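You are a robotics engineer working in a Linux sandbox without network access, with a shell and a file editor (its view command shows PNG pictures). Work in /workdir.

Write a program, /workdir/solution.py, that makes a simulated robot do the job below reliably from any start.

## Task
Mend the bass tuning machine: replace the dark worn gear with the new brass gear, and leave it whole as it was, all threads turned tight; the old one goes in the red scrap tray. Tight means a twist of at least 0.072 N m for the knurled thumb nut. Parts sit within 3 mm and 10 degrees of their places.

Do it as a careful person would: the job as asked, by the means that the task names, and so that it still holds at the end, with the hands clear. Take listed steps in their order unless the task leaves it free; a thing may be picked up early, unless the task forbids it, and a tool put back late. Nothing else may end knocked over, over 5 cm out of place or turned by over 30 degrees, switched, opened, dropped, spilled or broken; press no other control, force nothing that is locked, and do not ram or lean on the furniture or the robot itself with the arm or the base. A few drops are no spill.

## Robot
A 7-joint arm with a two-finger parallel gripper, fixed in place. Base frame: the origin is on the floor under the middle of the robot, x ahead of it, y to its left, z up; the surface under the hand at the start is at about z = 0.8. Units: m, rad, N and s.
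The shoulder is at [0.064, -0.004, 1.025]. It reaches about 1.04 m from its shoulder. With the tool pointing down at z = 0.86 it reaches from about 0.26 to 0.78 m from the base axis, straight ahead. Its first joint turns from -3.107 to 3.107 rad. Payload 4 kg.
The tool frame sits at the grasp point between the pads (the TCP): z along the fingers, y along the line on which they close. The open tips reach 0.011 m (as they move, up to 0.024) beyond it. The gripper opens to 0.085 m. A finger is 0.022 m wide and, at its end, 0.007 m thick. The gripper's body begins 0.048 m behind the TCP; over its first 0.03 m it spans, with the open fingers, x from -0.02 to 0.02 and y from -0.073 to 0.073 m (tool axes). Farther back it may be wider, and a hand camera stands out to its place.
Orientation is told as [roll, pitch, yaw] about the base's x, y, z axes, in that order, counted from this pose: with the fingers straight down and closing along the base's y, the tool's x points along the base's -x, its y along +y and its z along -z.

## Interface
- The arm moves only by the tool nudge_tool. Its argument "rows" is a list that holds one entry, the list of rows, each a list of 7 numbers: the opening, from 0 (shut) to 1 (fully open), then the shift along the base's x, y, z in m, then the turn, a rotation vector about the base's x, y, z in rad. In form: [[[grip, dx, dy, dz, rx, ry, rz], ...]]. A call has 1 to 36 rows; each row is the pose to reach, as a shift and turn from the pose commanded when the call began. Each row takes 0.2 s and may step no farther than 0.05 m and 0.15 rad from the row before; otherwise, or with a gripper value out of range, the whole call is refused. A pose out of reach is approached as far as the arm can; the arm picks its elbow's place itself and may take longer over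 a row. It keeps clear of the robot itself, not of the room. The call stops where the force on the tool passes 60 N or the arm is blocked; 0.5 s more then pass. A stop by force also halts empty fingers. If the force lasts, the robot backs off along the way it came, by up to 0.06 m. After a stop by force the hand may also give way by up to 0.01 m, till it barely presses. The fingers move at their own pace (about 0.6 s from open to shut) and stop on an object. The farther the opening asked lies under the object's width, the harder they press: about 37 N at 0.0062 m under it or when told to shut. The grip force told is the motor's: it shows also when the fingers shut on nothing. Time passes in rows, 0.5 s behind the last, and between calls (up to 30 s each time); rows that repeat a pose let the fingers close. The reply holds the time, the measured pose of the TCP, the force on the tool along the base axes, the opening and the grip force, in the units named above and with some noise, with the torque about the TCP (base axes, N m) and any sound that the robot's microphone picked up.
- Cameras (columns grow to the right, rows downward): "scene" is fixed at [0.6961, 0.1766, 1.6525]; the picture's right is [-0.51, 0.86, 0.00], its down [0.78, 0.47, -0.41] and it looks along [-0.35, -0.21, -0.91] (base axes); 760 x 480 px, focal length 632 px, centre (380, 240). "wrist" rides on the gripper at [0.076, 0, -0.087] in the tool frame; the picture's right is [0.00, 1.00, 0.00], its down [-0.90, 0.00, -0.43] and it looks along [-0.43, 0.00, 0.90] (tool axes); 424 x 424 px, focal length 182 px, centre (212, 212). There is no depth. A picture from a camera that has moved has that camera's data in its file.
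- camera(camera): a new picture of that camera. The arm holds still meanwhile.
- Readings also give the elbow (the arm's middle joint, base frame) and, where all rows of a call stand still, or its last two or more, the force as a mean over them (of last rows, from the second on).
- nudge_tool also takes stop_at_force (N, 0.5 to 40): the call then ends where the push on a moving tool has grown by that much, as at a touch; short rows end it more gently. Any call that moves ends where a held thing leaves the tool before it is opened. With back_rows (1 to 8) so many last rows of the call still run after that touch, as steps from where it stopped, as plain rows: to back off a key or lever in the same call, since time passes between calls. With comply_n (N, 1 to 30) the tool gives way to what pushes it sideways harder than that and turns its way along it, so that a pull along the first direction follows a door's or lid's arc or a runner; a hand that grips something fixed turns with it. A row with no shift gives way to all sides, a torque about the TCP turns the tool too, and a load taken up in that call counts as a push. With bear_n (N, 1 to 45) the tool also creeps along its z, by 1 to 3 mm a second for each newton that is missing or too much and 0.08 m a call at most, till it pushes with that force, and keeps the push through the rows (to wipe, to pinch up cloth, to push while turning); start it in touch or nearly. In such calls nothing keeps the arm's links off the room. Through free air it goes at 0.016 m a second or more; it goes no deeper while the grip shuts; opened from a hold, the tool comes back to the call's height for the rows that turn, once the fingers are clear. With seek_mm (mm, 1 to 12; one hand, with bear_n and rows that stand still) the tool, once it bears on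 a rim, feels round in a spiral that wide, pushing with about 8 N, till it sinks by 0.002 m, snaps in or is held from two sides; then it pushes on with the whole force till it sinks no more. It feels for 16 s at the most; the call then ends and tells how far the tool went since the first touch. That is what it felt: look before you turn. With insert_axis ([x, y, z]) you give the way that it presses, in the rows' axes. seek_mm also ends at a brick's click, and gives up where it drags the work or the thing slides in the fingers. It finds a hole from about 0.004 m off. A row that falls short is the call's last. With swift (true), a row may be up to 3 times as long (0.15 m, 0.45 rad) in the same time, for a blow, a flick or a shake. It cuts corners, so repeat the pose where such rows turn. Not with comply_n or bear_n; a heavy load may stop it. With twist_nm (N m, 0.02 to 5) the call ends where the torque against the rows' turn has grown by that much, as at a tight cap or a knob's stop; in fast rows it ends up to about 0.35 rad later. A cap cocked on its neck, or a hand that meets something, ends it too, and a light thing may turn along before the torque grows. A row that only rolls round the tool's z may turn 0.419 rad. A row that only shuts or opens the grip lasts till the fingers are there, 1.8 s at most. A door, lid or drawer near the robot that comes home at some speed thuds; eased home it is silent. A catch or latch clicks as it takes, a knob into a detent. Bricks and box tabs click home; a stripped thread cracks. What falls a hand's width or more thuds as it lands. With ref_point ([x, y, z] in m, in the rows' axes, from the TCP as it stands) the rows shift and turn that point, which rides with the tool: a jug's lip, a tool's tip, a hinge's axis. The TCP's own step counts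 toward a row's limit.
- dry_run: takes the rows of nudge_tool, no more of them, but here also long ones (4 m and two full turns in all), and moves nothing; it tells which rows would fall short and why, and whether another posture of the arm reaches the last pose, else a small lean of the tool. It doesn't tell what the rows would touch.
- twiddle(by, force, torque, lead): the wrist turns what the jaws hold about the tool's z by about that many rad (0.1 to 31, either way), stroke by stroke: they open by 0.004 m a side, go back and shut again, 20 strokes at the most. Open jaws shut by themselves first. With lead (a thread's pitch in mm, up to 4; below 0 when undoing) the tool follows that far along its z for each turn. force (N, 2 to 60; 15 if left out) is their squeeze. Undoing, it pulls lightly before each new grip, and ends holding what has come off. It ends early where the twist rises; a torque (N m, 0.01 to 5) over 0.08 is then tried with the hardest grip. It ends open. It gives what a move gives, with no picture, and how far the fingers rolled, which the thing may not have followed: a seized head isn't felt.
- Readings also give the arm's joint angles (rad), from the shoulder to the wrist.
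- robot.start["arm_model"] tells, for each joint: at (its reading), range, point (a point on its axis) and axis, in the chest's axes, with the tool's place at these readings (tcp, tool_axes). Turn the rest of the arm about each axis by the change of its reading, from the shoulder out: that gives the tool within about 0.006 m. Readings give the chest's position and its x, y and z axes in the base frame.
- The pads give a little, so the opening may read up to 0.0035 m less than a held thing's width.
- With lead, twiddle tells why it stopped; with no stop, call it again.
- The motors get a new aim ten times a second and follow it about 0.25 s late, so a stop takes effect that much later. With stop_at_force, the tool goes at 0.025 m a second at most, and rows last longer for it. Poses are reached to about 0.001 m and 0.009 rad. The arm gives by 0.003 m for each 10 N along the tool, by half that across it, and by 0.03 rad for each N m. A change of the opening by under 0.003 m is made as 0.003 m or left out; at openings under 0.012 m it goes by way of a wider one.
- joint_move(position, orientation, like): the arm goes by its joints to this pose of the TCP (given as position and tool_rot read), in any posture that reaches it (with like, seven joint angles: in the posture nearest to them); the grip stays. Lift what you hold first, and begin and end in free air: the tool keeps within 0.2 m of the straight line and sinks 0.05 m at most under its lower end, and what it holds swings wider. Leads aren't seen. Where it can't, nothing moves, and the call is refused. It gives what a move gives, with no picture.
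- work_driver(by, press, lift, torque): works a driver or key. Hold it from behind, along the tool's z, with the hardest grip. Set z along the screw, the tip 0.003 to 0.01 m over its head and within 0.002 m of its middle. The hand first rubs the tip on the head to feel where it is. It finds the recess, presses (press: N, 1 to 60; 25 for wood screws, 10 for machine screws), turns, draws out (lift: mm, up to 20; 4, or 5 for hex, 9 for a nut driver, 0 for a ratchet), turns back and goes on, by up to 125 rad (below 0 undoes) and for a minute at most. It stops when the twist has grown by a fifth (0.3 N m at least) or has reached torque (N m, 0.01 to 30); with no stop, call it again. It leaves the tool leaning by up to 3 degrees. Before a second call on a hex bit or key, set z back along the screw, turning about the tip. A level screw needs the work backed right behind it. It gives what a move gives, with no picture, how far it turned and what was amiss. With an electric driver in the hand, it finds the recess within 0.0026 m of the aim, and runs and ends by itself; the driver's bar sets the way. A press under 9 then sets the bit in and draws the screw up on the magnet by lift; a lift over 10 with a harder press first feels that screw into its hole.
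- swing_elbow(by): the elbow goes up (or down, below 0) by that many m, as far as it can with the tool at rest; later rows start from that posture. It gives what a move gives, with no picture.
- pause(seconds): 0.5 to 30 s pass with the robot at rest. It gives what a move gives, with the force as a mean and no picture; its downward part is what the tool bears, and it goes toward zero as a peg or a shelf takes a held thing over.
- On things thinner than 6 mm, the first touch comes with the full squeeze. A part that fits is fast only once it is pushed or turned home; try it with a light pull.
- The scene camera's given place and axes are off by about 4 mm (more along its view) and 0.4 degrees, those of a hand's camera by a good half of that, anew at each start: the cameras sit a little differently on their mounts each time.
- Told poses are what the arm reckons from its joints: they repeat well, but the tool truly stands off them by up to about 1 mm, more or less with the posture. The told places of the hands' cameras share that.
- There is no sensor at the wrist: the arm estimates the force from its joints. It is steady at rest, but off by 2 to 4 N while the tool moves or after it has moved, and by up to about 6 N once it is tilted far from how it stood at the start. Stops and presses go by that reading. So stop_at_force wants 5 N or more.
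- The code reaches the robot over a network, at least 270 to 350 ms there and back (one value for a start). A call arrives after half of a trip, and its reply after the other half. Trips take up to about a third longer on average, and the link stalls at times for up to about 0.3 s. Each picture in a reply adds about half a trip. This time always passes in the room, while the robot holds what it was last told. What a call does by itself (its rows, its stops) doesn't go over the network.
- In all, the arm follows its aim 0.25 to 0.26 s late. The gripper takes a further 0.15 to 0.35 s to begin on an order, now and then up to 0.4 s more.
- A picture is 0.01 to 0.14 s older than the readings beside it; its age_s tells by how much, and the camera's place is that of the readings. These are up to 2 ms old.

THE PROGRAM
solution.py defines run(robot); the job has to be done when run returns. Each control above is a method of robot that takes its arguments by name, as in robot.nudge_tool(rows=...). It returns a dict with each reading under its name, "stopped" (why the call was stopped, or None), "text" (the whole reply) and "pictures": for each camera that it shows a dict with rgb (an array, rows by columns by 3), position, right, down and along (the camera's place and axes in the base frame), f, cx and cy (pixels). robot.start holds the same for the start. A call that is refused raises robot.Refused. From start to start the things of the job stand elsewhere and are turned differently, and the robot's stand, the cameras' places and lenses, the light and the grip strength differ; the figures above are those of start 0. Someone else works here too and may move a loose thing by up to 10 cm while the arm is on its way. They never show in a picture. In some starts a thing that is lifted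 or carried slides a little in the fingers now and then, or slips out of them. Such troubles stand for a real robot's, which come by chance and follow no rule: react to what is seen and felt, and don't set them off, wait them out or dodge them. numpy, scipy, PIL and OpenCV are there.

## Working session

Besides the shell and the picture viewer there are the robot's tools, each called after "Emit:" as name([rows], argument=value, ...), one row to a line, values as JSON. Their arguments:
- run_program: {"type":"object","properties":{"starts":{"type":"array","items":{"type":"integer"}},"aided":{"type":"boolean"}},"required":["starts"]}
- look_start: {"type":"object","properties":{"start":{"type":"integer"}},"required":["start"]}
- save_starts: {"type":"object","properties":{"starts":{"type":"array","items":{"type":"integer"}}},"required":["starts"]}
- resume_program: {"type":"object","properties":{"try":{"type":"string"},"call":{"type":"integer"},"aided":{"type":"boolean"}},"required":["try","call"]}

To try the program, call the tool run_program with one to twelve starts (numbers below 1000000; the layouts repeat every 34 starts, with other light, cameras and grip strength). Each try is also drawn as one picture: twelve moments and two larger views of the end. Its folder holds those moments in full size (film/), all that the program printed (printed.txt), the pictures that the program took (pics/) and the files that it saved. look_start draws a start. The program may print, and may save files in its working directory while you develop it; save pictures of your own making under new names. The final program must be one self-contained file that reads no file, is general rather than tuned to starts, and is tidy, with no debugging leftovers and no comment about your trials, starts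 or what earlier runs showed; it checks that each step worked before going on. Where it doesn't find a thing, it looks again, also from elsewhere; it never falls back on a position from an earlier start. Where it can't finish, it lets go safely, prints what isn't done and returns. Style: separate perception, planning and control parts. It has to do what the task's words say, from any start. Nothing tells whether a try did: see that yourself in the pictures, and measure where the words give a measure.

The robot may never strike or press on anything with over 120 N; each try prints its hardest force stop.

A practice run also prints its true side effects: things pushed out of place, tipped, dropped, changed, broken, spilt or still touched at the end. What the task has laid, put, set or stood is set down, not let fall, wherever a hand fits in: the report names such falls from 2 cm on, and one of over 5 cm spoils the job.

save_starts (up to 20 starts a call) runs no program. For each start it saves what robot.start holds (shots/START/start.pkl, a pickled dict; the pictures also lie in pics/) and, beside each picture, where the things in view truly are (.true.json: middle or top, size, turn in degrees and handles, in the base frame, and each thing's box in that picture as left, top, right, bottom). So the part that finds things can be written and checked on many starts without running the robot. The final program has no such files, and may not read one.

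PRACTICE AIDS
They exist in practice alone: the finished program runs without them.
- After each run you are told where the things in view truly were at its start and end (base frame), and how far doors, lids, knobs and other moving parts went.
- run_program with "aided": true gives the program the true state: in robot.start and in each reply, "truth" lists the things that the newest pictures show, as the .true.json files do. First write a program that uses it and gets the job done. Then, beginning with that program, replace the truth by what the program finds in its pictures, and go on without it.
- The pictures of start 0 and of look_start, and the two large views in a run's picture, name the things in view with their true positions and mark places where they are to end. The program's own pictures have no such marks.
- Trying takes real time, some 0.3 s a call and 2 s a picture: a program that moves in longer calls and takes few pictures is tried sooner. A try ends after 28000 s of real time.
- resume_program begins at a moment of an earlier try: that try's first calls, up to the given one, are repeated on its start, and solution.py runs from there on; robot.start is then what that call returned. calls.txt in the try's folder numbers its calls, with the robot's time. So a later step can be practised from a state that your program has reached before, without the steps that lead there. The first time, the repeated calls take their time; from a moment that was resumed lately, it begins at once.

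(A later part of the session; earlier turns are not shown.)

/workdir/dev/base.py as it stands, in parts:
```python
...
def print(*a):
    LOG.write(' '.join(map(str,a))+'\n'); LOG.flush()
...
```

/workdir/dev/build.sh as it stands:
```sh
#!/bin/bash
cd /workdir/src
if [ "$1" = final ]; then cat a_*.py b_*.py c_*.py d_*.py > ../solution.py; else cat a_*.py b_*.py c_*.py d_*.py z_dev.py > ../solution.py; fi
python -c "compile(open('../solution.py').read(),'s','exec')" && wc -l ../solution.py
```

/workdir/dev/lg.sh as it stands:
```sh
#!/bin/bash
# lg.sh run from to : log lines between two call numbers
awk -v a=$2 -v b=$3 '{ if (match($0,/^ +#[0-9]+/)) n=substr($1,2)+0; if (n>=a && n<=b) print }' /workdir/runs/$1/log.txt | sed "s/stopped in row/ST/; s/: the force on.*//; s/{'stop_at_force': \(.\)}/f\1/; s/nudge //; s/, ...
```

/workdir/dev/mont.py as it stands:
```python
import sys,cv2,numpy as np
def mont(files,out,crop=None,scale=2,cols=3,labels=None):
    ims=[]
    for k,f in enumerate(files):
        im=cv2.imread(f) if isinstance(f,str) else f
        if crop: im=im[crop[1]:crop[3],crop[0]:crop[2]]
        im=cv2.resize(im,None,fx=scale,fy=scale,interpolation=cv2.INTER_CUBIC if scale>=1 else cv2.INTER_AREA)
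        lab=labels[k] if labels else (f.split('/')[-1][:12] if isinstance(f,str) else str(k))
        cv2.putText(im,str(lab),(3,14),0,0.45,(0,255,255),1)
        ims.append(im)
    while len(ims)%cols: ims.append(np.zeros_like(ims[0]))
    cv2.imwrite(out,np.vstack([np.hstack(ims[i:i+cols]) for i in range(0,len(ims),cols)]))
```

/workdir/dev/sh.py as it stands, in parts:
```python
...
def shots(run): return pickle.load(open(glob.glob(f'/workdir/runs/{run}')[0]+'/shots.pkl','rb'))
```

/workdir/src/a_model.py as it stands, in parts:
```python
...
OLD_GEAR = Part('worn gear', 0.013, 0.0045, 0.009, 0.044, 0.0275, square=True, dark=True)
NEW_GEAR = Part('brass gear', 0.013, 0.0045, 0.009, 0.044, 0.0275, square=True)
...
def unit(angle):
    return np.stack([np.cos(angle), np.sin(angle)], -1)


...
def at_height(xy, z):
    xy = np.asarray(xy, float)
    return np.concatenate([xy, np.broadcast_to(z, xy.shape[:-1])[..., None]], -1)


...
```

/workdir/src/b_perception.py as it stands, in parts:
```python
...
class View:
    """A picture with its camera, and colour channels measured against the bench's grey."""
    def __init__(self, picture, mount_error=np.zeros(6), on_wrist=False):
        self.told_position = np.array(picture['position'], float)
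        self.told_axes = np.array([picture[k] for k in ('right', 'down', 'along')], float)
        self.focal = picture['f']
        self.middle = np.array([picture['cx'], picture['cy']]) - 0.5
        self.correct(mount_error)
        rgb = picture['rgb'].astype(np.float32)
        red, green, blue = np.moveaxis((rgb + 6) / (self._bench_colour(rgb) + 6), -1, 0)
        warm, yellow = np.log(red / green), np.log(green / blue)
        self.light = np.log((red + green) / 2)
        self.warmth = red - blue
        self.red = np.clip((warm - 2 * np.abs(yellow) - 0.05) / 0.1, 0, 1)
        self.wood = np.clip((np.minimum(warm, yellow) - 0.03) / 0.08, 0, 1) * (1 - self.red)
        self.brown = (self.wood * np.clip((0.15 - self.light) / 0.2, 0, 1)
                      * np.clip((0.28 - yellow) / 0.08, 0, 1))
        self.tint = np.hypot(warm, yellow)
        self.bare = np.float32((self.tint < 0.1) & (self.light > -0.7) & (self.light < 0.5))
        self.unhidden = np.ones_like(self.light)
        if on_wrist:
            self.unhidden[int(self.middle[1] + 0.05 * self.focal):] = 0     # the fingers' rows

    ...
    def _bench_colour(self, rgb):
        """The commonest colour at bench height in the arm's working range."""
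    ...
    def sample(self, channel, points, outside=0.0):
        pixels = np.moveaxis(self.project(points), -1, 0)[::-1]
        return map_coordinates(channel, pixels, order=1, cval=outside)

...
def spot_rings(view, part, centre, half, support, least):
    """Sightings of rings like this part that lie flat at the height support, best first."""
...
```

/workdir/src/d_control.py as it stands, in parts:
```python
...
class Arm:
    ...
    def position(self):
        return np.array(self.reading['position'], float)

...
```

```bash
cd /workdir; sed -n 330,700p src/d_control.py; cat src/z_dev.py
```

```text
        tried = []
        for xy in guesses():
            looks = sum(np.linalg.norm(xy - other) < 0.02 for other in tried)
            if looks < 2:
                tried.append(xy)
                found = self.close_in_on(part, xy, turn=-1.0 * looks)
                if found:
                    self.last_seen[part] = found[1].xy
                    return found
        raise Failure(f'the {part.name} is nowhere to be seen')

    def close_in_on(self, part, xy, turn):
        """Follow a guess till the part shows beyond doubt right under the camera, or give it up."""
        for _ in range(3):
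            yaw = easy_yaw(xy) + turn
            far_behind = self.machine.to_local(xy)[0] > 0.3
            if far_behind or not in_reach(camera_over(xy, self.bench + OVERHEAD, yaw)):
                break
            view = self.look_down_on(xy, yaw)
            found = self.sightings(view, part, xy, 0.11, 0.72)
            if not found:
                break
            best = max(found, key=lambda s: s.score - np.linalg.norm(s.xy - xy))
            if np.linalg.norm(best.xy - xy) > 0.02:
                xy = best.xy
            elif best.score < 0.92 and self.among_clutter(best.xy):
                break
            else:
                return view, measure_ring(view, part, best) if best.lie is Lie.FLAT else best
        return None

    # ---- Taking and putting down ----

    def take_from_post(self, part):
        top = self.feel_stack()
        if top < part.seat + 0.003:
            self.on_post.discard(part)
            raise Dropped
        underside = self.bench + max(top - part.height, part.seat)
        pose = upright(self.machine.post, underside + GRIP_HEIGHT, self.work_yaw)
        self.arm.move(pose.at(self.arm.z + 0.004))
        self.arm.set_opening(part.width + ELBOW_ROOM)
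        if self.arm.feel(pose) and self.arm.z > pose.z + 0.002:
            raise Dropped
        if part is NUT:
            self.undo_nut(pose)
        self.arm.grip(part)
        self.on_post.discard(part)
        self.arm.move(self.arm.aim.at(self.bench + TRAVEL), step=0.004)

    def undo_nut(self, pose):
        undone = 0.0
        for _ in range(8):
            stopped, rolled = self.arm.twiddle(by=-25.0, lead=-THREAD_PITCH_MM)
            if 'come off' in stopped:
                return
            undone = min(undone - rolled * THREAD_LEAD, 0.005)
            self.arm.move(replace(pose.raised(undone), yaw=self.arm.aim.yaw))
        raise Failure('the thumb nut does not come off')

    def pick_up(self, part):
        """Find a loose part and shut the fingers on it; returns the grasp and the sighting."""
        sighting = None
        for _ in range(ATTEMPTS):
            earlier = sighting
            view, sighting = self.find_loose(part)
            seen_twice = earlier and np.linalg.norm(earlier.xy - sighting.xy) < 0.003
            if part in self.overturned and sighting.lie is Lie.FLAT:
                sighting = replace(sighting, lie=Lie.OVERTURNED)
            obstacles = find_obstacles(view, self.machine, sighting.xy, 0.11)
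            grasp = plan_grasp(part, sighting, obstacles)
            if grasp is None:
                raise Failure(f'the hand finds no room round the {part.name}')
            pose, near = grasp.pose, grasp.pose.backed_off(0.04)
            high = near.at(self.bench + TRAVEL)
            self.travel(high if in_reach(high) else reaching(high.xy, high.z, high.yaw),
                        part.width + ELBOW_ROOM)
            self.arm.go(near)
            if self.arm.feel(pose.backed_off(0.02)):
                continue
            if not (seen_twice or sighting.lie is Lie.ON_RIM or self.still_there(part, sighting)):
                continue
            if abs(grasp.tilt) > 0.1:
                self.arm.feel(pose.raised(0.002))
            self.arm.feel(pose.raised(-0.005))
            rest = self.arm.z + TIP_GAP - pose.z
            if rest > 0.008:
                continue
            self.arm.move(pose.raised(max(rest, -0.001) - 0.001 * abs(grasp.tilt)), hold=1)
            self.arm.grip(part)
            del self.last_seen[part]
            return grasp, sighting
        raise Failure(f'the {part.name} could not be picked up')

    def still_there(self, part, sighting):
        view = self.look()
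        again = spot_rings(view, part, sighting.xy, 0.012, sighting.support, 0.6)[:1]
        places = [measure_ring(view, part, s).xy for s in again]
        return any(np.linalg.norm(xy - sighting.xy) < 0.003 for xy in places)

    def park(self, part, tilt=0.0, room=0.07):
        """Set the held part down on a free piece of the bench, with the tilt it was taken at."""
        avoid = list(self.last_seen.values())
        for v in (0.0, -0.12, 0.12):
            zone = self.machine.to_world((-0.11, v))
            view = self.look_down_on(zone, self.work_yaw)
            obstacles = find_obstacles(view, self.machine, zone, 0.3)
            pose = plan_parking(view, self.machine, obstacles, avoid, tilt, room)
            if pose is None:
                continue
            self.travel(pose.at(self.bench + TRAVEL))
            self.arm.go(pose.raised(0.035))
            if self.set_down(part, pose):
                return
            avoid.append(pose.backed_off(-TIP_REACH).xy)
        raise Failure(f'there is no free place to set the {part.name} down')

    def set_down(self, part, pose):
        """Lower the held part and let go of it, unless something stops it short of the pose."""
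        self.arm.feel(pose.raised(-0.006))
        if self.arm.z > pose.z + 0.007:
            return False
        self.arm.release()
        self.last_seen[part] = pose.backed_off(-TIP_REACH).xy
        self.rise()
        return True

    def tip_over(self, part, grasp, sighting):
        """Give the held part a quarter turn just over the spot where it lay."""
        self.overturned.discard(part)
        self.upset.add(part)
        end = grasp_pose(sighting.xy, sighting.support, grasp.pose.yaw, grasp.end_tilt)
        for pose in (grasp.pose, end):
            self.arm.move(pose.raised(0.022), step=0.005)
        if not self.set_down(part, end):
            self.park(part, grasp.end_tilt)

    def scrap(self, part):
        """Lay the held gear in the tray, and see that it lies there."""
        for _ in range(ATTEMPTS):
            view, outline = self.find_tray()
            obstacles = find_obstacles(view, self.machine, self.tray, 0.15)
            pose = plan_scrapping(outline, obstacles, self.machine)
            if pose is None:
                raise Failure('the hand finds no way into the scrap tray')
            gear = pose.backed_off(-GRIP_HEIGHT).xy
            self.travel(reaching(pose.xy, self.bench + TRAVEL, pose.yaw))
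            self.arm.go(pose.at(self.bench + 0.075))
            if not tray_still_there(self.look(), self.machine, outline):
                continue
            over_floor = pose.z - GRIP_HEIGHT < self.bench + (TRAY_FLOOR + TRAY_RIM) / 2
            self.arm.feel(pose.raised(-0.005 * over_floor))
            if self.arm.z > pose.z + 0.006:
                continue
            self.arm.release(0.006)
            self.arm.move(self.arm.aim.at(self.bench + 0.075), step=0.005)
            self.last_seen[part] = gear
            if not self.lies_in_tray(part):
                raise Dropped
            return
        raise Failure('the worn gear could not be laid in the scrap tray')

    def lies_in_tray(self, part):
        view, outline = self.find_tray()
        sightings = spot_rings(view, part, self.tray, 0.07, self.bench + TRAY_FLOOR, 0.45)
        return any(depth_inside(outline, s.xy) > 0.005 for s in sightings)

    def after_drop(self, part):
        """Let a lost part come to rest, and note where to look for it first."""
        self.last_seen.setdefault(part, self.arm.position[:2])
        self.overturned.discard(part)
        self.upset.add(part)
        self.arm.wait(1.5)
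        if self.arm.reading['gripper_width'] < 0.012:
            self.arm.set_opening(part.width + ELBOW_ROOM)
        if self.feel_stack() > part.top - 0.0012:
            self.on_post.add(part)
            del self.last_seen[part]
        else:
            self.on_post.discard(part)

    def take_off(self, part):
        """Take a part off the post: the worn gear is scrapped, the others are set aside."""
        for _ in range(ATTEMPTS):
            try:
                tilt = 0.0
                if part in self.on_post:
                    self.take_from_post(part)
                else:
                    tilt = self.pick_up(part)[0].end_tilt
                if part is OLD_GEAR and abs(tilt) < 0.11:
                    return self.scrap(part)
                self.park(part, tilt)
                if part is not OLD_GEAR:
                    return
            except Dropped:
                self.after_drop(part)
        raise Failure(f'the {part.name} keeps getting away')

    def discard_worn_gear(self):
        """Take the worn gear off and scrap it; once it is off, the repair goes on in any case."""
        try:
            self.take_off(OLD_GEAR)
        except Failure as trouble:
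            if OLD_GEAR in self.on_post:
                raise
            if self.arm.held:
                self.put_away()
            elif self.lies_in_tray(OLD_GEAR):
                return      # it fell into a corner of the tray where no hand fits
            self.not_done.append(f'put the worn gear in the scrap tray ({trouble})')

    # ---- Putting the machine together ----

    def fit(self, part):
        """Put a part on the post and check by touch that it is home; if not, begin anew."""
        for _ in range(ATTEMPTS):
            try:
                if part in self.on_post:
                    if part is not NUT and self.is_home(part):
                        return
                    self.take_from_post(part)
                if self.arm.held:
                    self.park(part, room=0.11)
                offset, turn = self.take_true(part)
                if self.put_on(part, offset, turn) and self.is_home(part):
                    return
            except Dropped:
                self.after_drop(part)
        raise Failure(f'the {part.name} does not go home on the post')

    def is_home(self, part):
        return abs(self.feel_stack() - part.top) < 0.0012

    def take_true(self, part):
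        """Bring a part to the machine, taking it anew till it sits level and true in the hand.

        Returns how far along the pads its middle is from the TCP, and the turn of its bore.
        """
        unseen_before = False
        for _ in range(ATTEMPTS):
            grasp, sighting = self.pick_up(part)
            if sighting.lie is Lie.OVERTURNED:
                self.tip_over(part, grasp, sighting)
                continue
            if grasp.true_to_post:
                offset = (sighting.xy - self.arm.position[:2]) @ unit(self.arm.aim.yaw)
                before = self.see_held(part)
                beside = self.machine.to_world((-0.04, 0))
                self.travel(upright(beside, self.bench + TRAVEL, self.work_yaw))
                after = self.see_held(part)
                if after is None:
                    if unseen_before:       # so it is hard to see, rather than shifted
                        return offset, 0.0
                    unseen_before = True
                else:
                    shift = np.linalg.norm(after.xy - before.xy) if before else 0.0
                    if shift < 0.0025 and abs(after.turn) < 0.2:
                        return offset, after.turn
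            self.park(part, grasp.end_tilt)
        raise Failure(f'the {part.name} does not stay put in the hand')

    def see_held(self, part):
        """A sighting of the held part from the TCP, in the level hand's own axes; or None."""
        view, pose = self.look(), self.arm.measured
        sightings = spot_rings(view, part, pose.xy, 0.009, pose.z - GRIP_HEIGHT, 0.4)
        if not sightings:
            return None
        seen = measure_ring(view, part, sightings[0])
        return replace(seen, xy=turned(seen.xy - pose.xy, -pose.yaw),
                       turn=wrap(seen.turn - pose.yaw, np.pi / 2) if part.square else 0.0)

    def put_on(self, part, offset, turn):
        """Lower the held part over the post and drive it home; False if it won't go."""
        yaw = self.work_yaw + (START_TURN / 2 if part is NUT else -turn)
        xy = self.machine.post - offset * unit(yaw)
        home = self.bench + part.seat + GRIP_HEIGHT
        self.travel(upright(xy, self.bench + TRAVEL - 0.002, yaw))
        self.arm.feel(upright(xy, home - 0.006, yaw), force=6)
        if not (self.start_thread(home) if part is NUT else self.seek_seat(part, home)):
            return False
        self.on_post.add(part)
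        if part is NUT:
            return self.tighten_nut(home)
        self.arm.release()
        return True

    def seek_seat(self, part, home):
        """Feel round, and turn a square bore to and fro, till the TCP has sunk to home."""
        for twist in (0.0, 0.08, -0.16, 0.24):
            if self.arm.z < home + 0.002:
                break
            if part.square:
                self.arm.move(replace(self.arm.aim, yaw=self.arm.aim.yaw + twist))
            self.arm.move(hold=1, bear_n=8, seek_mm=3)
            self.arm.feel(self.arm.aim.at(home - 0.006), force=6)
        return self.arm.z < home + 0.002

    def start_thread(self, home):
        """Find the stud with the held nut and turn it on a little; True if it resists a pull."""
        self.arm.move(hold=1, bear_n=6, seek_mm=3)
        if self.arm.z < home + 0.0005:        # upside down, it slides past the thread
            self.overturned.add(NUT)
            return False
        aim = self.arm.aim
        self.arm.move(upright(aim.xy, aim.z, aim.yaw - START_TURN), bear_n=5)
        z = self.arm.z
        self.arm.move(self.arm.aim.at(z + 0.007), step=0.002, hold=1, stop_at_force=8)
        if self.arm.z > z + 0.002:
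            return False
        self.arm.move(hold=3, bear_n=3)
        return True

    def tighten_nut(self, home):
        """Run the nut down till a fresh stroke at the full twist no longer turns it."""
        self.arm.held = None
        start, total = self.arm.z, 0.0
        for _ in range(10):
            stopped, rolled = self.arm.twiddle(by=25.0, lead=THREAD_PITCH_MM, torque=TIGHT_NM)
            if 'torque asked' in stopped and rolled < 0.4:
                return True
            total += rolled
            if total > 1.5 * THREAD_TURN:
                break
            z = max(start - total * THREAD_LEAD, home + 0.002)
            self.arm.move(upright(self.machine.post, z, self.arm.aim.yaw))
        return False

    # ---- Ending ----

    def put_away(self):
        """Set the held part down on a free spot, or failing that on whatever is under the hand."""
        try:
            self.park(self.arm.held)
        except Dropped:
            self.arm.release()
        except Failure:
            self.arm.held = None
            self.arm.feel(self.arm.aim.at(self.bench + TIP_REACH))
            self.arm.release()

    def stand_clear(self):
        if self.arm.held:
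            self.put_away()
        self.rise()
        xy = self.machine.to_world((-0.15, 0)) if self.machine else self.arm.aim.xy
        self.travel(reaching(xy, self.bench + 0.22, easy_yaw(xy)), FULL_OPENING)


def run(robot):
    job = Job(robot)
    steps = job.steps()
    try:
        while steps:
            _, step = steps[0]
            step()
            steps.pop(0)
    except (Failure, robot.Refused) as trouble:
        print(f'Stopped: {trouble}.')
        job.not_done += [name for name, _ in steps]
    try:
        job.stand_clear()
    except (Failure, robot.Refused) as trouble:
        job.not_done.append(f'take the hand clear ({trouble})')
    if job.not_done:
        print('Not done: ' + '; '.join(job.not_done) + '.')
    else:
        print('Done: the brass gear is in, the nut is tight and the worn gear lies in the tray.')


# ---- development harness (not part of the final file)
import pickle, traceback, functools, time as _time
_LOG = open('log.txt', 'w'); _SHOTS = []; _STACK = []; _N = [0]; _J = np.zeros(4)
_NAMES = dict(old='dark worn gear', new='new brass gear', washer='white thrust washer', nut='knurled thumb nut', tray='red scrap tray')
np.set_printoptions(precision=4, suppress=True, linewidth=200)
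def _log(*a): _LOG.write(' '.join(map(str, a)) + '\n'); _LOG.flush()
def _short(x):
    if isinstance(x, Part): return x.name
    if isinstance(x, (View, Job)) or callable(x): return ''
    if isinstance(x, np.ndarray) and x.size > 6: return f'<{len(x)}>'
    if isinstance(x, (tuple, list)): return '[' + ' '.join(filter(None, map(_short, x))) + ']'
    if isinstance(x, float): return f'{x:.4f}'
    if isinstance(x, Sighting): return f'S({x.xy} {x.support:.4f} {np.degrees(x.turn):.0f} {x.score:.2f} {x.lie.name[:2]})'
    if isinstance(x, Pose): return f'P({x.position} {x.yaw:.2f} {np.round(x.lean, 2)})'
    if isinstance(x, Grasp): return f'G({_short(x.pose)} {x.true_to_post})'
    if isinstance(x, Machine): return f'M({x.post} {np.degrees(x.heading):.1f} {x.bench:.4f})'
    return str(x)
def _trace(f, enter):
    @functools.wraps(f)
    def g(*a, **k):
        if enter: _log('>' * (len(_STACK) + 1), f.__name__, _short(a)); _STACK.append(f.__name__)
        try: r = f(*a, **k)
        except Exception as e: _log('!!', f.__name__, repr(e)); raise
        finally:
            if enter: _STACK.pop()
        if r is not None or not enter: _log('  =', f.__name__, _short(r))
        return r
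    return g
for _n in [n for n in vars(Job) if callable(getattr(Job, n)) and n not in ('__init__', 'steps', 'rise', 'travel', 'look', 'look_down_on', 'survey', 'over_post', 'sightings', 'among_clutter', 'is_home')]: setattr(Job, _n, _trace(getattr(Job, _n), True))
for _n in [n for n in list(globals()) if n.startswith(('spot_', 'measure_', 'plan_'))]: globals()[_n] = _trace(globals()[_n], False)
_INJECT = 0
_JOBS = []; _init = Job.__init__
def _init2(self, robot): _init(self, robot); _JOBS.append(self)
Job.__init__ = _init2
class _Spy:
    left = None; count = 0; rng = None
    def inject(s, k):
        if s.rng is None: s.rng = np.random.default_rng(int(s.start['pictures']['scene']['rgb'].sum()) + _INJECT)
        arm = _JOBS[-1].arm
        if arm.held is None or s.count >= 5: s.left = None; return False
        if s.left is None: s.left = int(s.rng.integers(3, 36)) if s.rng.random() < 0.6 else 10 ** 6
        rows = k['rows'][0]
        if 'bear_n' in k or 'start_thread' in _STACK or 'seek_seat' in _STACK or 'tip_over' in _STACK or rows[0][0] > 0 or np.abs(rows[-1][1:]).max() < 1e-4: return False
        if _INJECT == 1000:
            if s.count or _STACK[-1] != 'scrap' or abs(arm.aim.position[2] + rows[-1][3] - _JOBS[-1].bench - 0.075) > 0.003: return False
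            s.left = 0
        elif _INJECT > 100 and s.left < 1000:
            if s.left >= 0: s.left = -1; s.at = (s.rng.uniform(-0.012, 0.06), 'take_off' in _STACK)
            P = arm.aim.position + np.array(rows)[:, 1:4]; d = np.linalg.norm(P[:, :2] - _JOBS[-1].machine.post, axis=1)
            e = np.where(d > 0.003, d, (P[:, 2] - 0.905) * 0.5)
            hit = np.flatnonzero(e > s.at[0] if s.at[1] else e < s.at[0])
            if not len(hit) or d.min() > 0.1 and s.at[1]: return False
            goal = np.array(rows[hit[0]]); prev = np.array(rows[hit[0] - 1]) if hit[0] else np.zeros(7); e0 = e[hit[0] - 1] if hit[0] else (lambda d0: d0 if d0 > 0.003 else (arm.aim.position[2] - 0.905) * 0.5)(np.linalg.norm(arm.aim.xy - _JOBS[-1].machine.post))
            f = np.clip((s.at[0] - e0) / (e[hit[0]] - e0 + 1e-9), 0, 1)
            rows = rows[:hit[0]] + [(prev + f * (goal - prev)).tolist()]; s.left = max(len(rows) - 2, 0)
        if s.left >= len(rows): s.left -= len(rows); return False
        n, s.left = s.left, None; s.count += 1
        rows = (rows + rows[-1:] * 12)[:n + 3]; rows = rows + rows[-1:] * 7
        rows = [[(arm.held.width + 0.008) / FULL_OPENING if n <= i < n + 4 else 0.0] + list(r[1:]) for i, r in enumerate(rows)]
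        k.clear(); k['rows'] = [rows[-36:]]
        return True
    def __init__(s, r): s.r = r; s.start = r.start; s.Refused = r.Refused; s.last = r.start
    def __getattr__(s, name):
        def call(**k):
            inj = _INJECT and name == 'nudge_tool' and s.inject(k)
            r = getattr(s.r, name)(**k); _N[0] += 1
            if inj and r['gripper_width'] < 0.008: r = dict(r, stopped='INJ the held thing left the tool')
            if name == 'camera':
                T = {t['name']: t for t in r.get('truth', [])}
                _SHOTS.append(dict(n=_N[0], tag=(_STACK or ['-'])[-1], cam=k['camera'], pic=r['pictures'][k['camera']], pos=s.last['position'], rot=s.last['tool_rot'], truth=T))
                _log(f'    #{_N[0]} SHOT{len(_SHOTS) - 1}', k['camera'], *[f"{a}{T[n]['centre']}/{T[n]['yaw']:.0f}/{T[n]['tilt']}" for a, n in _NAMES.items() if n in T])
            elif name != 'dry_run':
                s.last = l = r; j = r['joint angles']; _J[:] = np.maximum(_J, np.abs([j[0] - azimuth(r['position']), j[2], j[4], j[6]])) if _N[0] > 1 else 0
                o = {a: b for a, b in k.items() if a != 'rows'}
                _log(f'    #{_N[0]}', name[:5], o or '', 't', l['time'], l['position'], l['tool_rot'], 'F', l['wrist_force'], 'w', l['gripper_width'], l['grasp_force'], l.get('fingers rolled', ''), (l['stopped'] or '')[:70], l.get('sound', ''))
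            return r
        return call
_run = run
def run(robot):
    try:
        _spy = _Spy(robot); _run(_spy)
        if 'truth' in robot.start: _STACK.append('END'); _spy.camera(camera='wrist')
    except Exception: _log(traceback.format_exc()); print(traceback.format_exc()[-600:])
    finally: _log('JOINTS', _J.round(1)); pickle.dump(_SHOTS, open('shots.pkl', 'wb'))
```

```bash
cd /workdir/dev; ./lg.sh 031_start60 66 96; cat show.py
```

```text
    #66  t 338.9 [0.1799,0.5657,0.8803] [0.006,-0.004,-1.566] F [0.6,-0.7,-1.1] w 0.0388 0.1   
    #67 f5 t 341.2 [0.1803,0.5649,0.8693] [0.006,-0.005,-1.566] F [1.6,-1.2,-0.5] w 0.0388 0.0   
    #68  t 343.2 [0.1798,0.565,0.8697] [0.004,-0.004,-1.566] F [-0.4,-0.6,-0.4] w 0.0276 32.9   
    #69  t 345.8 [0.1806,0.5649,0.9048] [0.006,-0.004,-1.566] F [1.1,-1.6,-0.7] w 0.0276 32.3   
>>> scrap [worn gear]
>>>> find_tray []
    #70  t 347.7 [0.0344,0.5585,0.9128] [0.007,-0.004,-1.567] F [0.4,-0.9,-0.2] w 0.0276 32.9   
    #71 SHOT8 wrist old[0.034,0.559,0.892]/0/0 new[0.357,0.49,0.805]/-131/0 washer[0.101,0.466,0.803]/-1/0 nut[0.181,0.454,0.805]/-6/0 tray[0.033,0.647,0.81]/20/0
  = measure_tray <18>
  = find_tray [<18>]
  = plan_scrapping P([0.0091 0.6188 0.8447] 4.71 [0. 0.])
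    #72  t 349.6 [0.0089,0.6187,0.9046] [0.007,-0.005,-1.566] F [0.4,-1.7,-0.5] w 0.0276 32.7   
    #73  t 350.8 [0.0094,0.6183,0.8746] [0.005,-0.005,-1.567] F [-0.3,-1.2,-0.6] w 0.0276 32.7   
    #74 SHOT9 wrist old[0.01,0.619,0.854]/0/0 new[0.357,0.49,0.805]/-131/0 nut[0.181,0.454,0.805]/-6/0 tray[0.033,0.647,0.81]/20/0
    #75 f5 t 355.4 [0.0088,0.6192,0.8443] [0.005,-0.005,-1.567] F [0.6,-1.0,0.5] w 0.0276 32.8   
    #76  t 357.3 [0.0088,0.6194,0.8447] [0.005,-0.005,-1.567] F [0.4,-1.0,0.7] w 0.034 0.1   
    #77  t 359.3 [0.0092,0.619,0.8751] [0.005,-0.004,-1.565] F [0.6,-1.8,-0.1] w 0.034 0.1   
>>>> lies_in_tray [worn gear]
>>>>> find_tray []
    #78  t 361.4 [0.0092,0.6193,0.9045] [0.005,-0.004,-1.565] F [0.2,-2.2,0.4] w 0.034 0.0   
    #79  t 362.9 [0.0327,0.5576,0.9124] [0.005,-0.002,-1.566] F [0.3,0.5,-0.1] w 0.034 0.1   
    #80 SHOT10 wrist old[0.009,0.62,0.808]/0/0 new[0.357,0.49,0.805]/-131/0 nut[0.181,0.454,0.805]/-6/0 tray[0.033,0.647,0.81]/20/0
  = measure_tray <24>
  = find_tray [<24>]
  = spot_rings []
  = lies_in_tray False
!! scrap Dropped()
>>> after_drop [worn gear]
    #81 pause {'seconds': 1.5} t 365.8 [0.0326,0.5577,0.9124] [0.005,-0.005,-1.566] F [0.3,0.5,-0.2] w 0.034 0.1   
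>>>> feel_stack []
    #82  t 367.6 [0.1797,0.5655,0.904] [0.002,-0.004,-1.565] F [0.4,-1.4,-0.3] w 0.034 0.1   
    #83  t 369.7 [0.1798,0.5654,0.9042] [0.005,-0.003,-1.565] F [1.1,-1.5,-0.2] w 0.012 0.0   
    #84 f5 t 375.0 [0.1799,0.5646,0.868] [0.005,-0.005,-1.565] F [-1.4,-1.9,1.6] w 0.012 0.1  ST 22
    #85 f5 t 376.5 [0.18,0.5647,0.8679] [0.002,0.0,-1.565] F [-1.4,-1.7,0.5] w 0.012 0.0  ST 3
  = feel_stack 0.0447
>>> pick_up [worn gear]
>>>> find_loose [worn gear]
>>>>> close_in_on [worn gear [0.0091 0.6188]]
    #86  t 378.9 [0.1793,0.5647,0.9031] [0.002,0.002,-1.565] F [0.8,-2.4,-0.4] w 0.012 0.1   
    #87  t 380.0 [0.1803,0.5654,0.9043] [0.002,0.0,-1.565] F [0.7,-2.0,-0.5] w 0.012 0.1   
    #88  t 381.9 [0.0152,0.5427,0.9047] [0.007,-0.002,-1.491] F [0.2,-1.1,0.2] w 0.012 0.1   
    #89 SHOT11 wrist old[0.009,0.62,0.808]/0/0 new[0.357,0.49,0.805]/-131/0 washer[0.101,0.466,0.803]/-1/0 nut[0.181,0.454,0.805]/-6/0 tray[0.033,0.647,0.81]/20/0
  = spot_rings [S([0.0091 0.6198] 0.7995 0 1.00 FL)]
  = spot_standing []
  = measure_ring S([0.0087 0.6198] 0.7995 1 1.00 FL)
  = close_in_on [S([0.0087 0.6198] 0.7995 1 1.00 FL)]
  = find_loose [S([0.0087 0.6198] 0.7995 1 1.00 FL)]
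  = plan_grasp None
!! pick_up Failure('the hand finds no room round the worn gear')
!! take_off Failure('the hand finds no room round the worn gear')
>> lies_in_tray [worn gear]
>>> find_tray []
    #90  t 383.9 [0.0326,0.5581,0.9119] [0.004,-0.002,-1.569] F [0.7,-0.1,-0.9] w 0.012 0.1   
    #91 SHOT12 wrist old[0.009,0.62,0.808]/0/0 new[0.357,0.49,0.805]/-131/0 washer[0.101,0.466,0.803]/-1/0 nut[0.181,0.454,0.805]/-6/0 tray[0.033,0.647,0.81]/20/0
  = measure_tray <22>
  = find_tray [<22>]
  = spot_rings []
  = lies_in_tray False
> fit [brass gear]
>> take_true [brass gear]
>>> pick_up [brass gear]
>>>> find_loose [brass gear]
>>>>> close_in_on [brass gear [0.3571 0.4904]]
    #92  t 387.4 [0.3184,0.4252,0.9051] [-0.003,0.002,-2.114] F [-0.5,-1.7,-1.1] w 0.012 0.0   
    #93 SHOT13 wrist old[0.009,0.62,0.808]/0/0 new[0.357,0.49,0.805]/-131/0 washer[0.101,0.466,0.803]/-1/0 nut[0.181,0.454,0.805]/-6/0 tray[0.033,0.647,0.81]/20/0
  = spot_rings [S([0.3571 0.4904] 0.7995 0 1.00 FL)]
  = measure_ring S([0.3571 0.4907] 0.7995 -40 1.00 FL)
  = close_in_on [S([0.3571 0.4907] 0.7995 -40 1.00 FL)]
  = find_loose [S([0.3571 0.4907] 0.7995 -40 1.00 FL)]
  = plan_grasp G(P([0.3571 0.4907 0.8247] 4.01 [ 0. -0.]) True)
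    #94  t 389.4 [0.3572,0.4908,0.9035] [-0.003,-0.003,-2.276] F [-0.4,-0.3,0.1] w 0.0392 0.0   
    #95  t 390.7 [0.3571,0.4907,0.8646] [-0.002,0.0,-2.274] F [-0.1,-1.1,0.1] w 0.0392 0.1   
    #96 f5 t 393.7 [0.3573,0.491,0.8443] [-0.004,0.0,-2.274] F [0.5,-0.7,-1.2] w 0.0392 0.1   
>>>> still_there [brass gear S([0.3571 0.4907] 0.7995 -40 1.00 FL)]
import sys,pickle,glob,numpy as np
from mont import mont
S=pickle.load(open(glob.glob(f'/workdir/runs/{sys.argv[1]}')[0]+'/shots.pkl','rb'))
ids=[int(a) for a in sys.argv[2].split(',')] if ',' in sys.argv[2] else list(range(*map(int,sys.argv[2].split(':'))))
ids=[i for i in ids if i<len(S)]
import cv2
def im(s):
    a=s['pic']['rgb'][...,::-1].copy()
    return a[:300] if s['cam']=='wrist' else cv2.resize(a,(424,300),interpolation=cv2.INTER_AREA)
mont([im(S[i]) for i in ids],'/workdir/view/a.png',scale=float(sys.argv[3]) if len(sys.argv)>3 else 1,cols=min(4,len(ids)),labels=[f"{i} #{S[i]['n']} {S[i]['tag']}" for i in ids])
```

```bash
cd /workdir/dev; python show.py 031_start60 8,10,11,12 1.2
```

```text
(no output)
```

View /workdir/view/a.png

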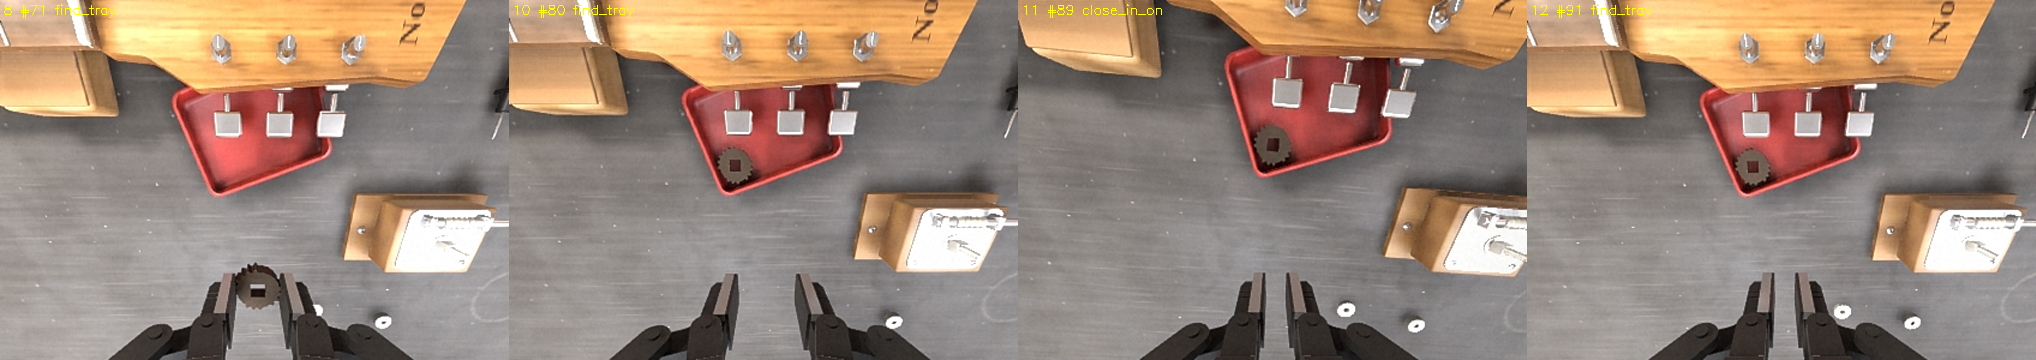

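```bash
cd /workdir/dev; cat P.py; cat > t13.py <<'EOF'
import pickle, numpy as np, cv2
from P import *
from mont import mont
S=pickle.load(open('/workdir/runs/031_start60/shots.pkl','rb'))
ims=[]
for i in (10,11,12):
    p=S[i]['pic']; v=View(p,np.zeros(6),True)
    rgb=p['rgb'].astype(np.float32)
    print(i,v._bench_colour(rgb))
    c=np.array(S[i]['truth']['dark worn gear']['centre'])
    pts=at_height(c[:2]+0.009*unit(np.arange(12)*np.pi/6),0.8125)
    print(' rgb',np.array([v.sample(rgb[...,k],pts).mean() for k in range(3)]),'brown',v.sample(v.brown,pts).round(2),'red',v.sample(v.red,pts).mean(), 'wood',v.sample(v.wood,pts).mean())
    print(spot_rings(v,OLD_GEAR,c[:2],0.07,0.8035,0.1)[:2])
    ims+= [np.uint8(np.dstack([v.brown]*3)[:300]*255)]
mont(ims,'/workdir/view/a.png',scale=1,cols=3)
EOF
python t13.py
```

```text
import sys
exec(''.join(open('/workdir/src/'+f).read() for f in('a_model.py','b_perception.py','c_planning.py','d_control.py')))
np.set_printoptions(precision=3,suppress=True,linewidth=200)
N=dict(old='dark worn gear',new='new brass gear',washer='white thrust washer',nut='knurled thumb nut',tray='red scrap tray')
PT=dict(old=OLD_GEAR,new=NEW_GEAR,washer=WASHER,nut=NUT)
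def draw(view,rgb,pts,col=None):
    im=rgb[...,::-1].copy() if rgb is not None else None
    for p,uv in zip(pts,view.project(pts)):
        h=p[2]-0.8; c=col or ((255,0,0) if h<0.019 else (0,255,0) if h<0.03 else (0,255,255) if h<0.04 else (255,0,255))
        if 0<=uv[0]<im.shape[1] and 0<=uv[1]<im.shape[0]: im[int(uv[1]),int(uv[0])]=c
    return im
10 [92.221 87.086 83.268]
 rgb [108.577  90.996  79.096] brown [0.32 0.24 0.16 0.13 0.19 0.18 0.24 0.13 0.1  0.13 0.18 0.21] red 0.0034728108 wood 0.71713537
[Sighting(xy=array([0.011, 0.621]), support=0.8035, score=np.float32(0.33886427), turn=0.0, lie=<Lie.FLAT: 1>), Sighting(xy=array([-0.055,  0.677]), support=0.8035, score=np.float32(0.12718822), turn=0.0, lie=<Lie.FLAT: 1>)]
11 [99.007 94.107 90.446]
 rgb [92.01  76.332 65.773] brown [0.9  0.89 0.64 0.91 0.95 0.83 0.94 0.87 0.8  0.8  0.66 0.87] red 0.0 wood 0.83771276
[Sighting(xy=array([0.01 , 0.622]), support=0.8035, score=np.float32(0.9979719), turn=0.0, lie=<Lie.FLAT: 1>), Sighting(xy=array([-0.027,  0.675]), support=0.8035, score=np.float32(0.10544082), turn=0.0, lie=<Lie.FLAT: 1>)]
12 [98.53  93.382 89.565]
 rgb [114.446  95.876  83.287] brown [0.36 0.2  0.35 0.29 0.24 0.37 0.42 0.19 0.1  0.1  0.14 0.27] red 0.0037673507 wood 0.75428075
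[Sighting(xy=array([0.01 , 0.622]), support=0.8035, score=np.float32(0.44068763), turn=0.0, lie=<Lie.FLAT: 1>), Sighting(xy=array([-0.055,  0.676]), support=0.8035, score=np.float32(0.118963175), turn=0.0, lie=<Lie.FLAT: 1>)]
```

```bash
cd /workdir/dev; cat > t14.py <<'EOF'
import pickle, glob, numpy as np, cv2
from P import *
rows=[]
for f in sorted(glob.glob('/workdir/runs/0[23]*/shots.pkl')):
    try: S=pickle.load(open(f,'rb'))
    except Exception as e: continue
    for i,s in enumerate(S):
        if s['cam']!='wrist': continue
        T=s['truth']; 
        if not T: continue
        v=None
        for key,part in (('dark worn gear',OLD_GEAR),('new brass gear',NEW_GEAR)):
            t=T.get(key)
            if not t or t['centre'][2]>0.815 or t['tilt'] not in (0,180): continue
            p=s['pic']; c=np.array(t['centre'])
            if np.linalg.norm(np.array(p['position'])[:2]-c[:2])>0.05: continue
            v=v or View(p,np.zeros(6),True)
            rgb=p['rgb'].astype(np.float32); b=v._bench_colour(rgb)
            pts=at_height(c[:2]+0.009*unit(np.arange(12)*np.pi/6),c[2]+0.0045)
            col=np.array([np.median(v.sample(rgb[...,k],pts)) for k in range(3)]); r,g,bl=(col+6)/(b+6)
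            rows.append((key[0],f.split('/')[3],i,np.log((r+g)/2),np.log(r/g),np.log(g/bl),np.median(v.sample(v.brown,pts)),np.median(v.sample(v.wood,pts))))
for k in 'dn':
    R=[r for r in rows if r[0]==k]; A=np.array([r[3:] for r in R]); print(k,len(R))
    for q in (0,2,10,50,90,98,100): print(q,np.percentile(A,q,axis=0))
R=[r for r in rows if r[0]=='d']
for r in sorted(R,key=lambda r:r[6])[:14]: print(r[1],r[2],np.array(r[3:]))
EOF
time python t14.py
```

```text
d 81
0 [-0.622 -0.016 -0.042  0.     0.   ]
2 [-0.575 -0.006 -0.028  0.     0.   ]
10 [-0.504  0.094  0.101  0.846  0.846]
50 [-0.408  0.139  0.127  0.997  0.997]
90 [-0.258  0.176  0.142  1.     1.   ]
98 [-0.043  0.194  0.152  1.     1.   ]
100 [0.101 0.194 0.158 1.    1.   ]
n 217
0 [-0.517 -0.08  -0.004  0.     0.   ]
2 [ 0.401 -0.034  0.099  0.     0.   ]
10 [ 0.458 -0.003  0.488  0.     0.   ]
50 [0.518 0.116 0.658 0.    0.995]
90 [0.611 0.173 0.742 0.    1.   ]
98 [0.642 0.191 0.772 0.    1.   ]
100 [0.778 0.2   0.793 0.    1.   ]
023_start21 12 [-0.59  -0.01  -0.027  0.     0.   ]
023_start23 13 [-0.565 -0.016 -0.042  0.     0.   ]
023_start27 10 [-0.622  0.016 -0.028  0.     0.   ]
023_start3 10 [-0.563 -0.004 -0.014  0.     0.   ]
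031_start60 10 [0.101 0.116 0.093 0.177 0.717]
031_start60 12 [0.082 0.119 0.095 0.256 0.796]
023_start7 10 [-0.561  0.05   0.079  0.495  0.495]
023_start27 25 [-0.283  0.093  0.108  0.574  0.574]
029_start46 10 [-0.436  0.158  0.13   0.846  0.846]
023_start23 34 [-0.258  0.113  0.104  0.849  0.849]
023_start23 17 [-0.566  0.063  0.101  0.853  0.853]
031_start60 11 [-0.133  0.119  0.104  0.87   0.87 ]
027_start20 11 [-0.278  0.183  0.109  0.895  0.895]
023_start27 24 [-0.41   0.094  0.127  0.903  0.903]
real	0m5.472s
user	0m3.789s
sys	0m0.739s
```

```bash
cd /workdir/dev; cat > t15.py <<'EOF'
import pickle, glob, numpy as np, cv2
from P import *
from multiprocessing import Pool
def one(f):
    out=[]
    try: S=pickle.load(open(f,'rb'))
    except Exception as e: return out
    for i,s in enumerate(S):
        if s['cam']!='wrist' or not s['truth']: continue
        if s['tag'] not in ('find_tray','close_in_on'): continue
        p=s['pic']; v=View(p,np.zeros(6),True)
        t=s['truth'].get('dark worn gear'); c=np.array(t['centre']) if t else np.ones(3)*9
        rgb=p['rgb'].astype(np.float32); r,g,b=np.moveaxis((rgb+6)/(v._bench_colour(rgb)+6),-1,0); yellow=np.log(g/b)
        res=[]
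        for lim in (0.15,0.35):
            v.brown=v.wood*np.clip((lim-v.light)/0.2,0,1)*np.clip((0.28-yellow)/0.08,0,1)
            F=spot_rings(v,OLD_GEAR,v.position[:2],0.11,0.802,0.3)
            tr=[x.score for x in F if np.linalg.norm(x.xy-c[:2])<0.006]; fa=[x.score for x in F if np.linalg.norm(x.xy-c[:2])>0.03]
            res+=[max(tr,default=0),max(fa,default=0)]
        vis=c[2]<0.815 and t['tilt'] in (0,180) and np.linalg.norm(c[:2]-v.position[:2])<0.05
        out.append((f.split('/')[3],i,vis,*res))
    return out
if __name__=='__main__':
    R=sum(Pool(4).map(one,sorted(glob.glob('/workdir/runs/02[6-9]*/shots.pkl')+glob.glob('/workdir/runs/03*/shots.pkl'))),[])
    A=np.array([r[2:] for r in R],float); v=A[:,0]>0
    print(len(A),v.sum())
    for k in (1,3): print('true',np.sort(A[v,k])[:8],'false',np.sort(A[:,k+1])[::-1][:12])
EOF
time python t15.py
```

```text
350 48
true [0.337 0.443 0.988 0.992 0.993 0.993 0.994 0.996] false [0.468 0.455 0.442 0.384 0.383 0.38  0.359 0.349 0.341 0.34  0.315 0.314]
true [0.988 0.992 0.993 0.993 0.994 0.996 0.996 0.996] false [0.468 0.454 0.442 0.437 0.385 0.384 0.383 0.382 0.381 0.374 0.359 0.35 ]
real	0m26.433s
user	0m42.694s
sys	0m2.217s
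```

```bash
cd /workdir; sed -i 's/np.clip((0.15 - self.light) \/ 0.2, 0, 1)/np.clip((0.35 - self.light) \/ 0.2, 0, 1)/' src/b_perception.py; sed -i 's/self.bench + TRAY_FLOOR, 0.45)/self.bench + TRAY_FLOOR, 0.5)/' src/d_control.py; grep -n "0.35 - self.light" src/b_perception.py; grep -n "TRAY_FLOOR, 0.5" src/d_control.py; dev/build.sh final; awk 'length>100' solution.py; grep -n -i "truth\|open(\|pickle" solution.py; tail -25 solution.py; cp -r src dev/src_bak3
```

```text
45:        self.brown = (self.wood * np.clip((0.35 - self.light) / 0.2, 0, 1)
495:        sightings = spot_rings(view, part, self.tray, 0.07, self.bench + TRAY_FLOOR, 0.5)
1417 ../solution.py
            self.put_away()
        self.rise()
        xy = self.machine.to_world((-0.15, 0)) if self.machine else self.arm.aim.xy
        self.travel(reaching(xy, self.bench + 0.22, easy_yaw(xy)), FULL_OPENING)


def run(robot):
    job = Job(robot)
    steps = job.steps()
    try:
        while steps:
            _, step = steps[0]
            step()
            steps.pop(0)
    except (Failure, robot.Refused) as trouble:
        print(f'Stopped: {trouble}.')
        job.not_done += [name for name, _ in steps]
    try:
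        job.stand_clear()
    except (Failure, robot.Refused) as trouble:
        job.not_done.append(f'take the hand clear ({trouble})')
    if job.not_done:
        print('Not done: ' + '; '.join(job.not_done) + '.')
    else:
        print('Done: the brass gear is in, the nut is tight and the worn gear lies in the tray.')
```

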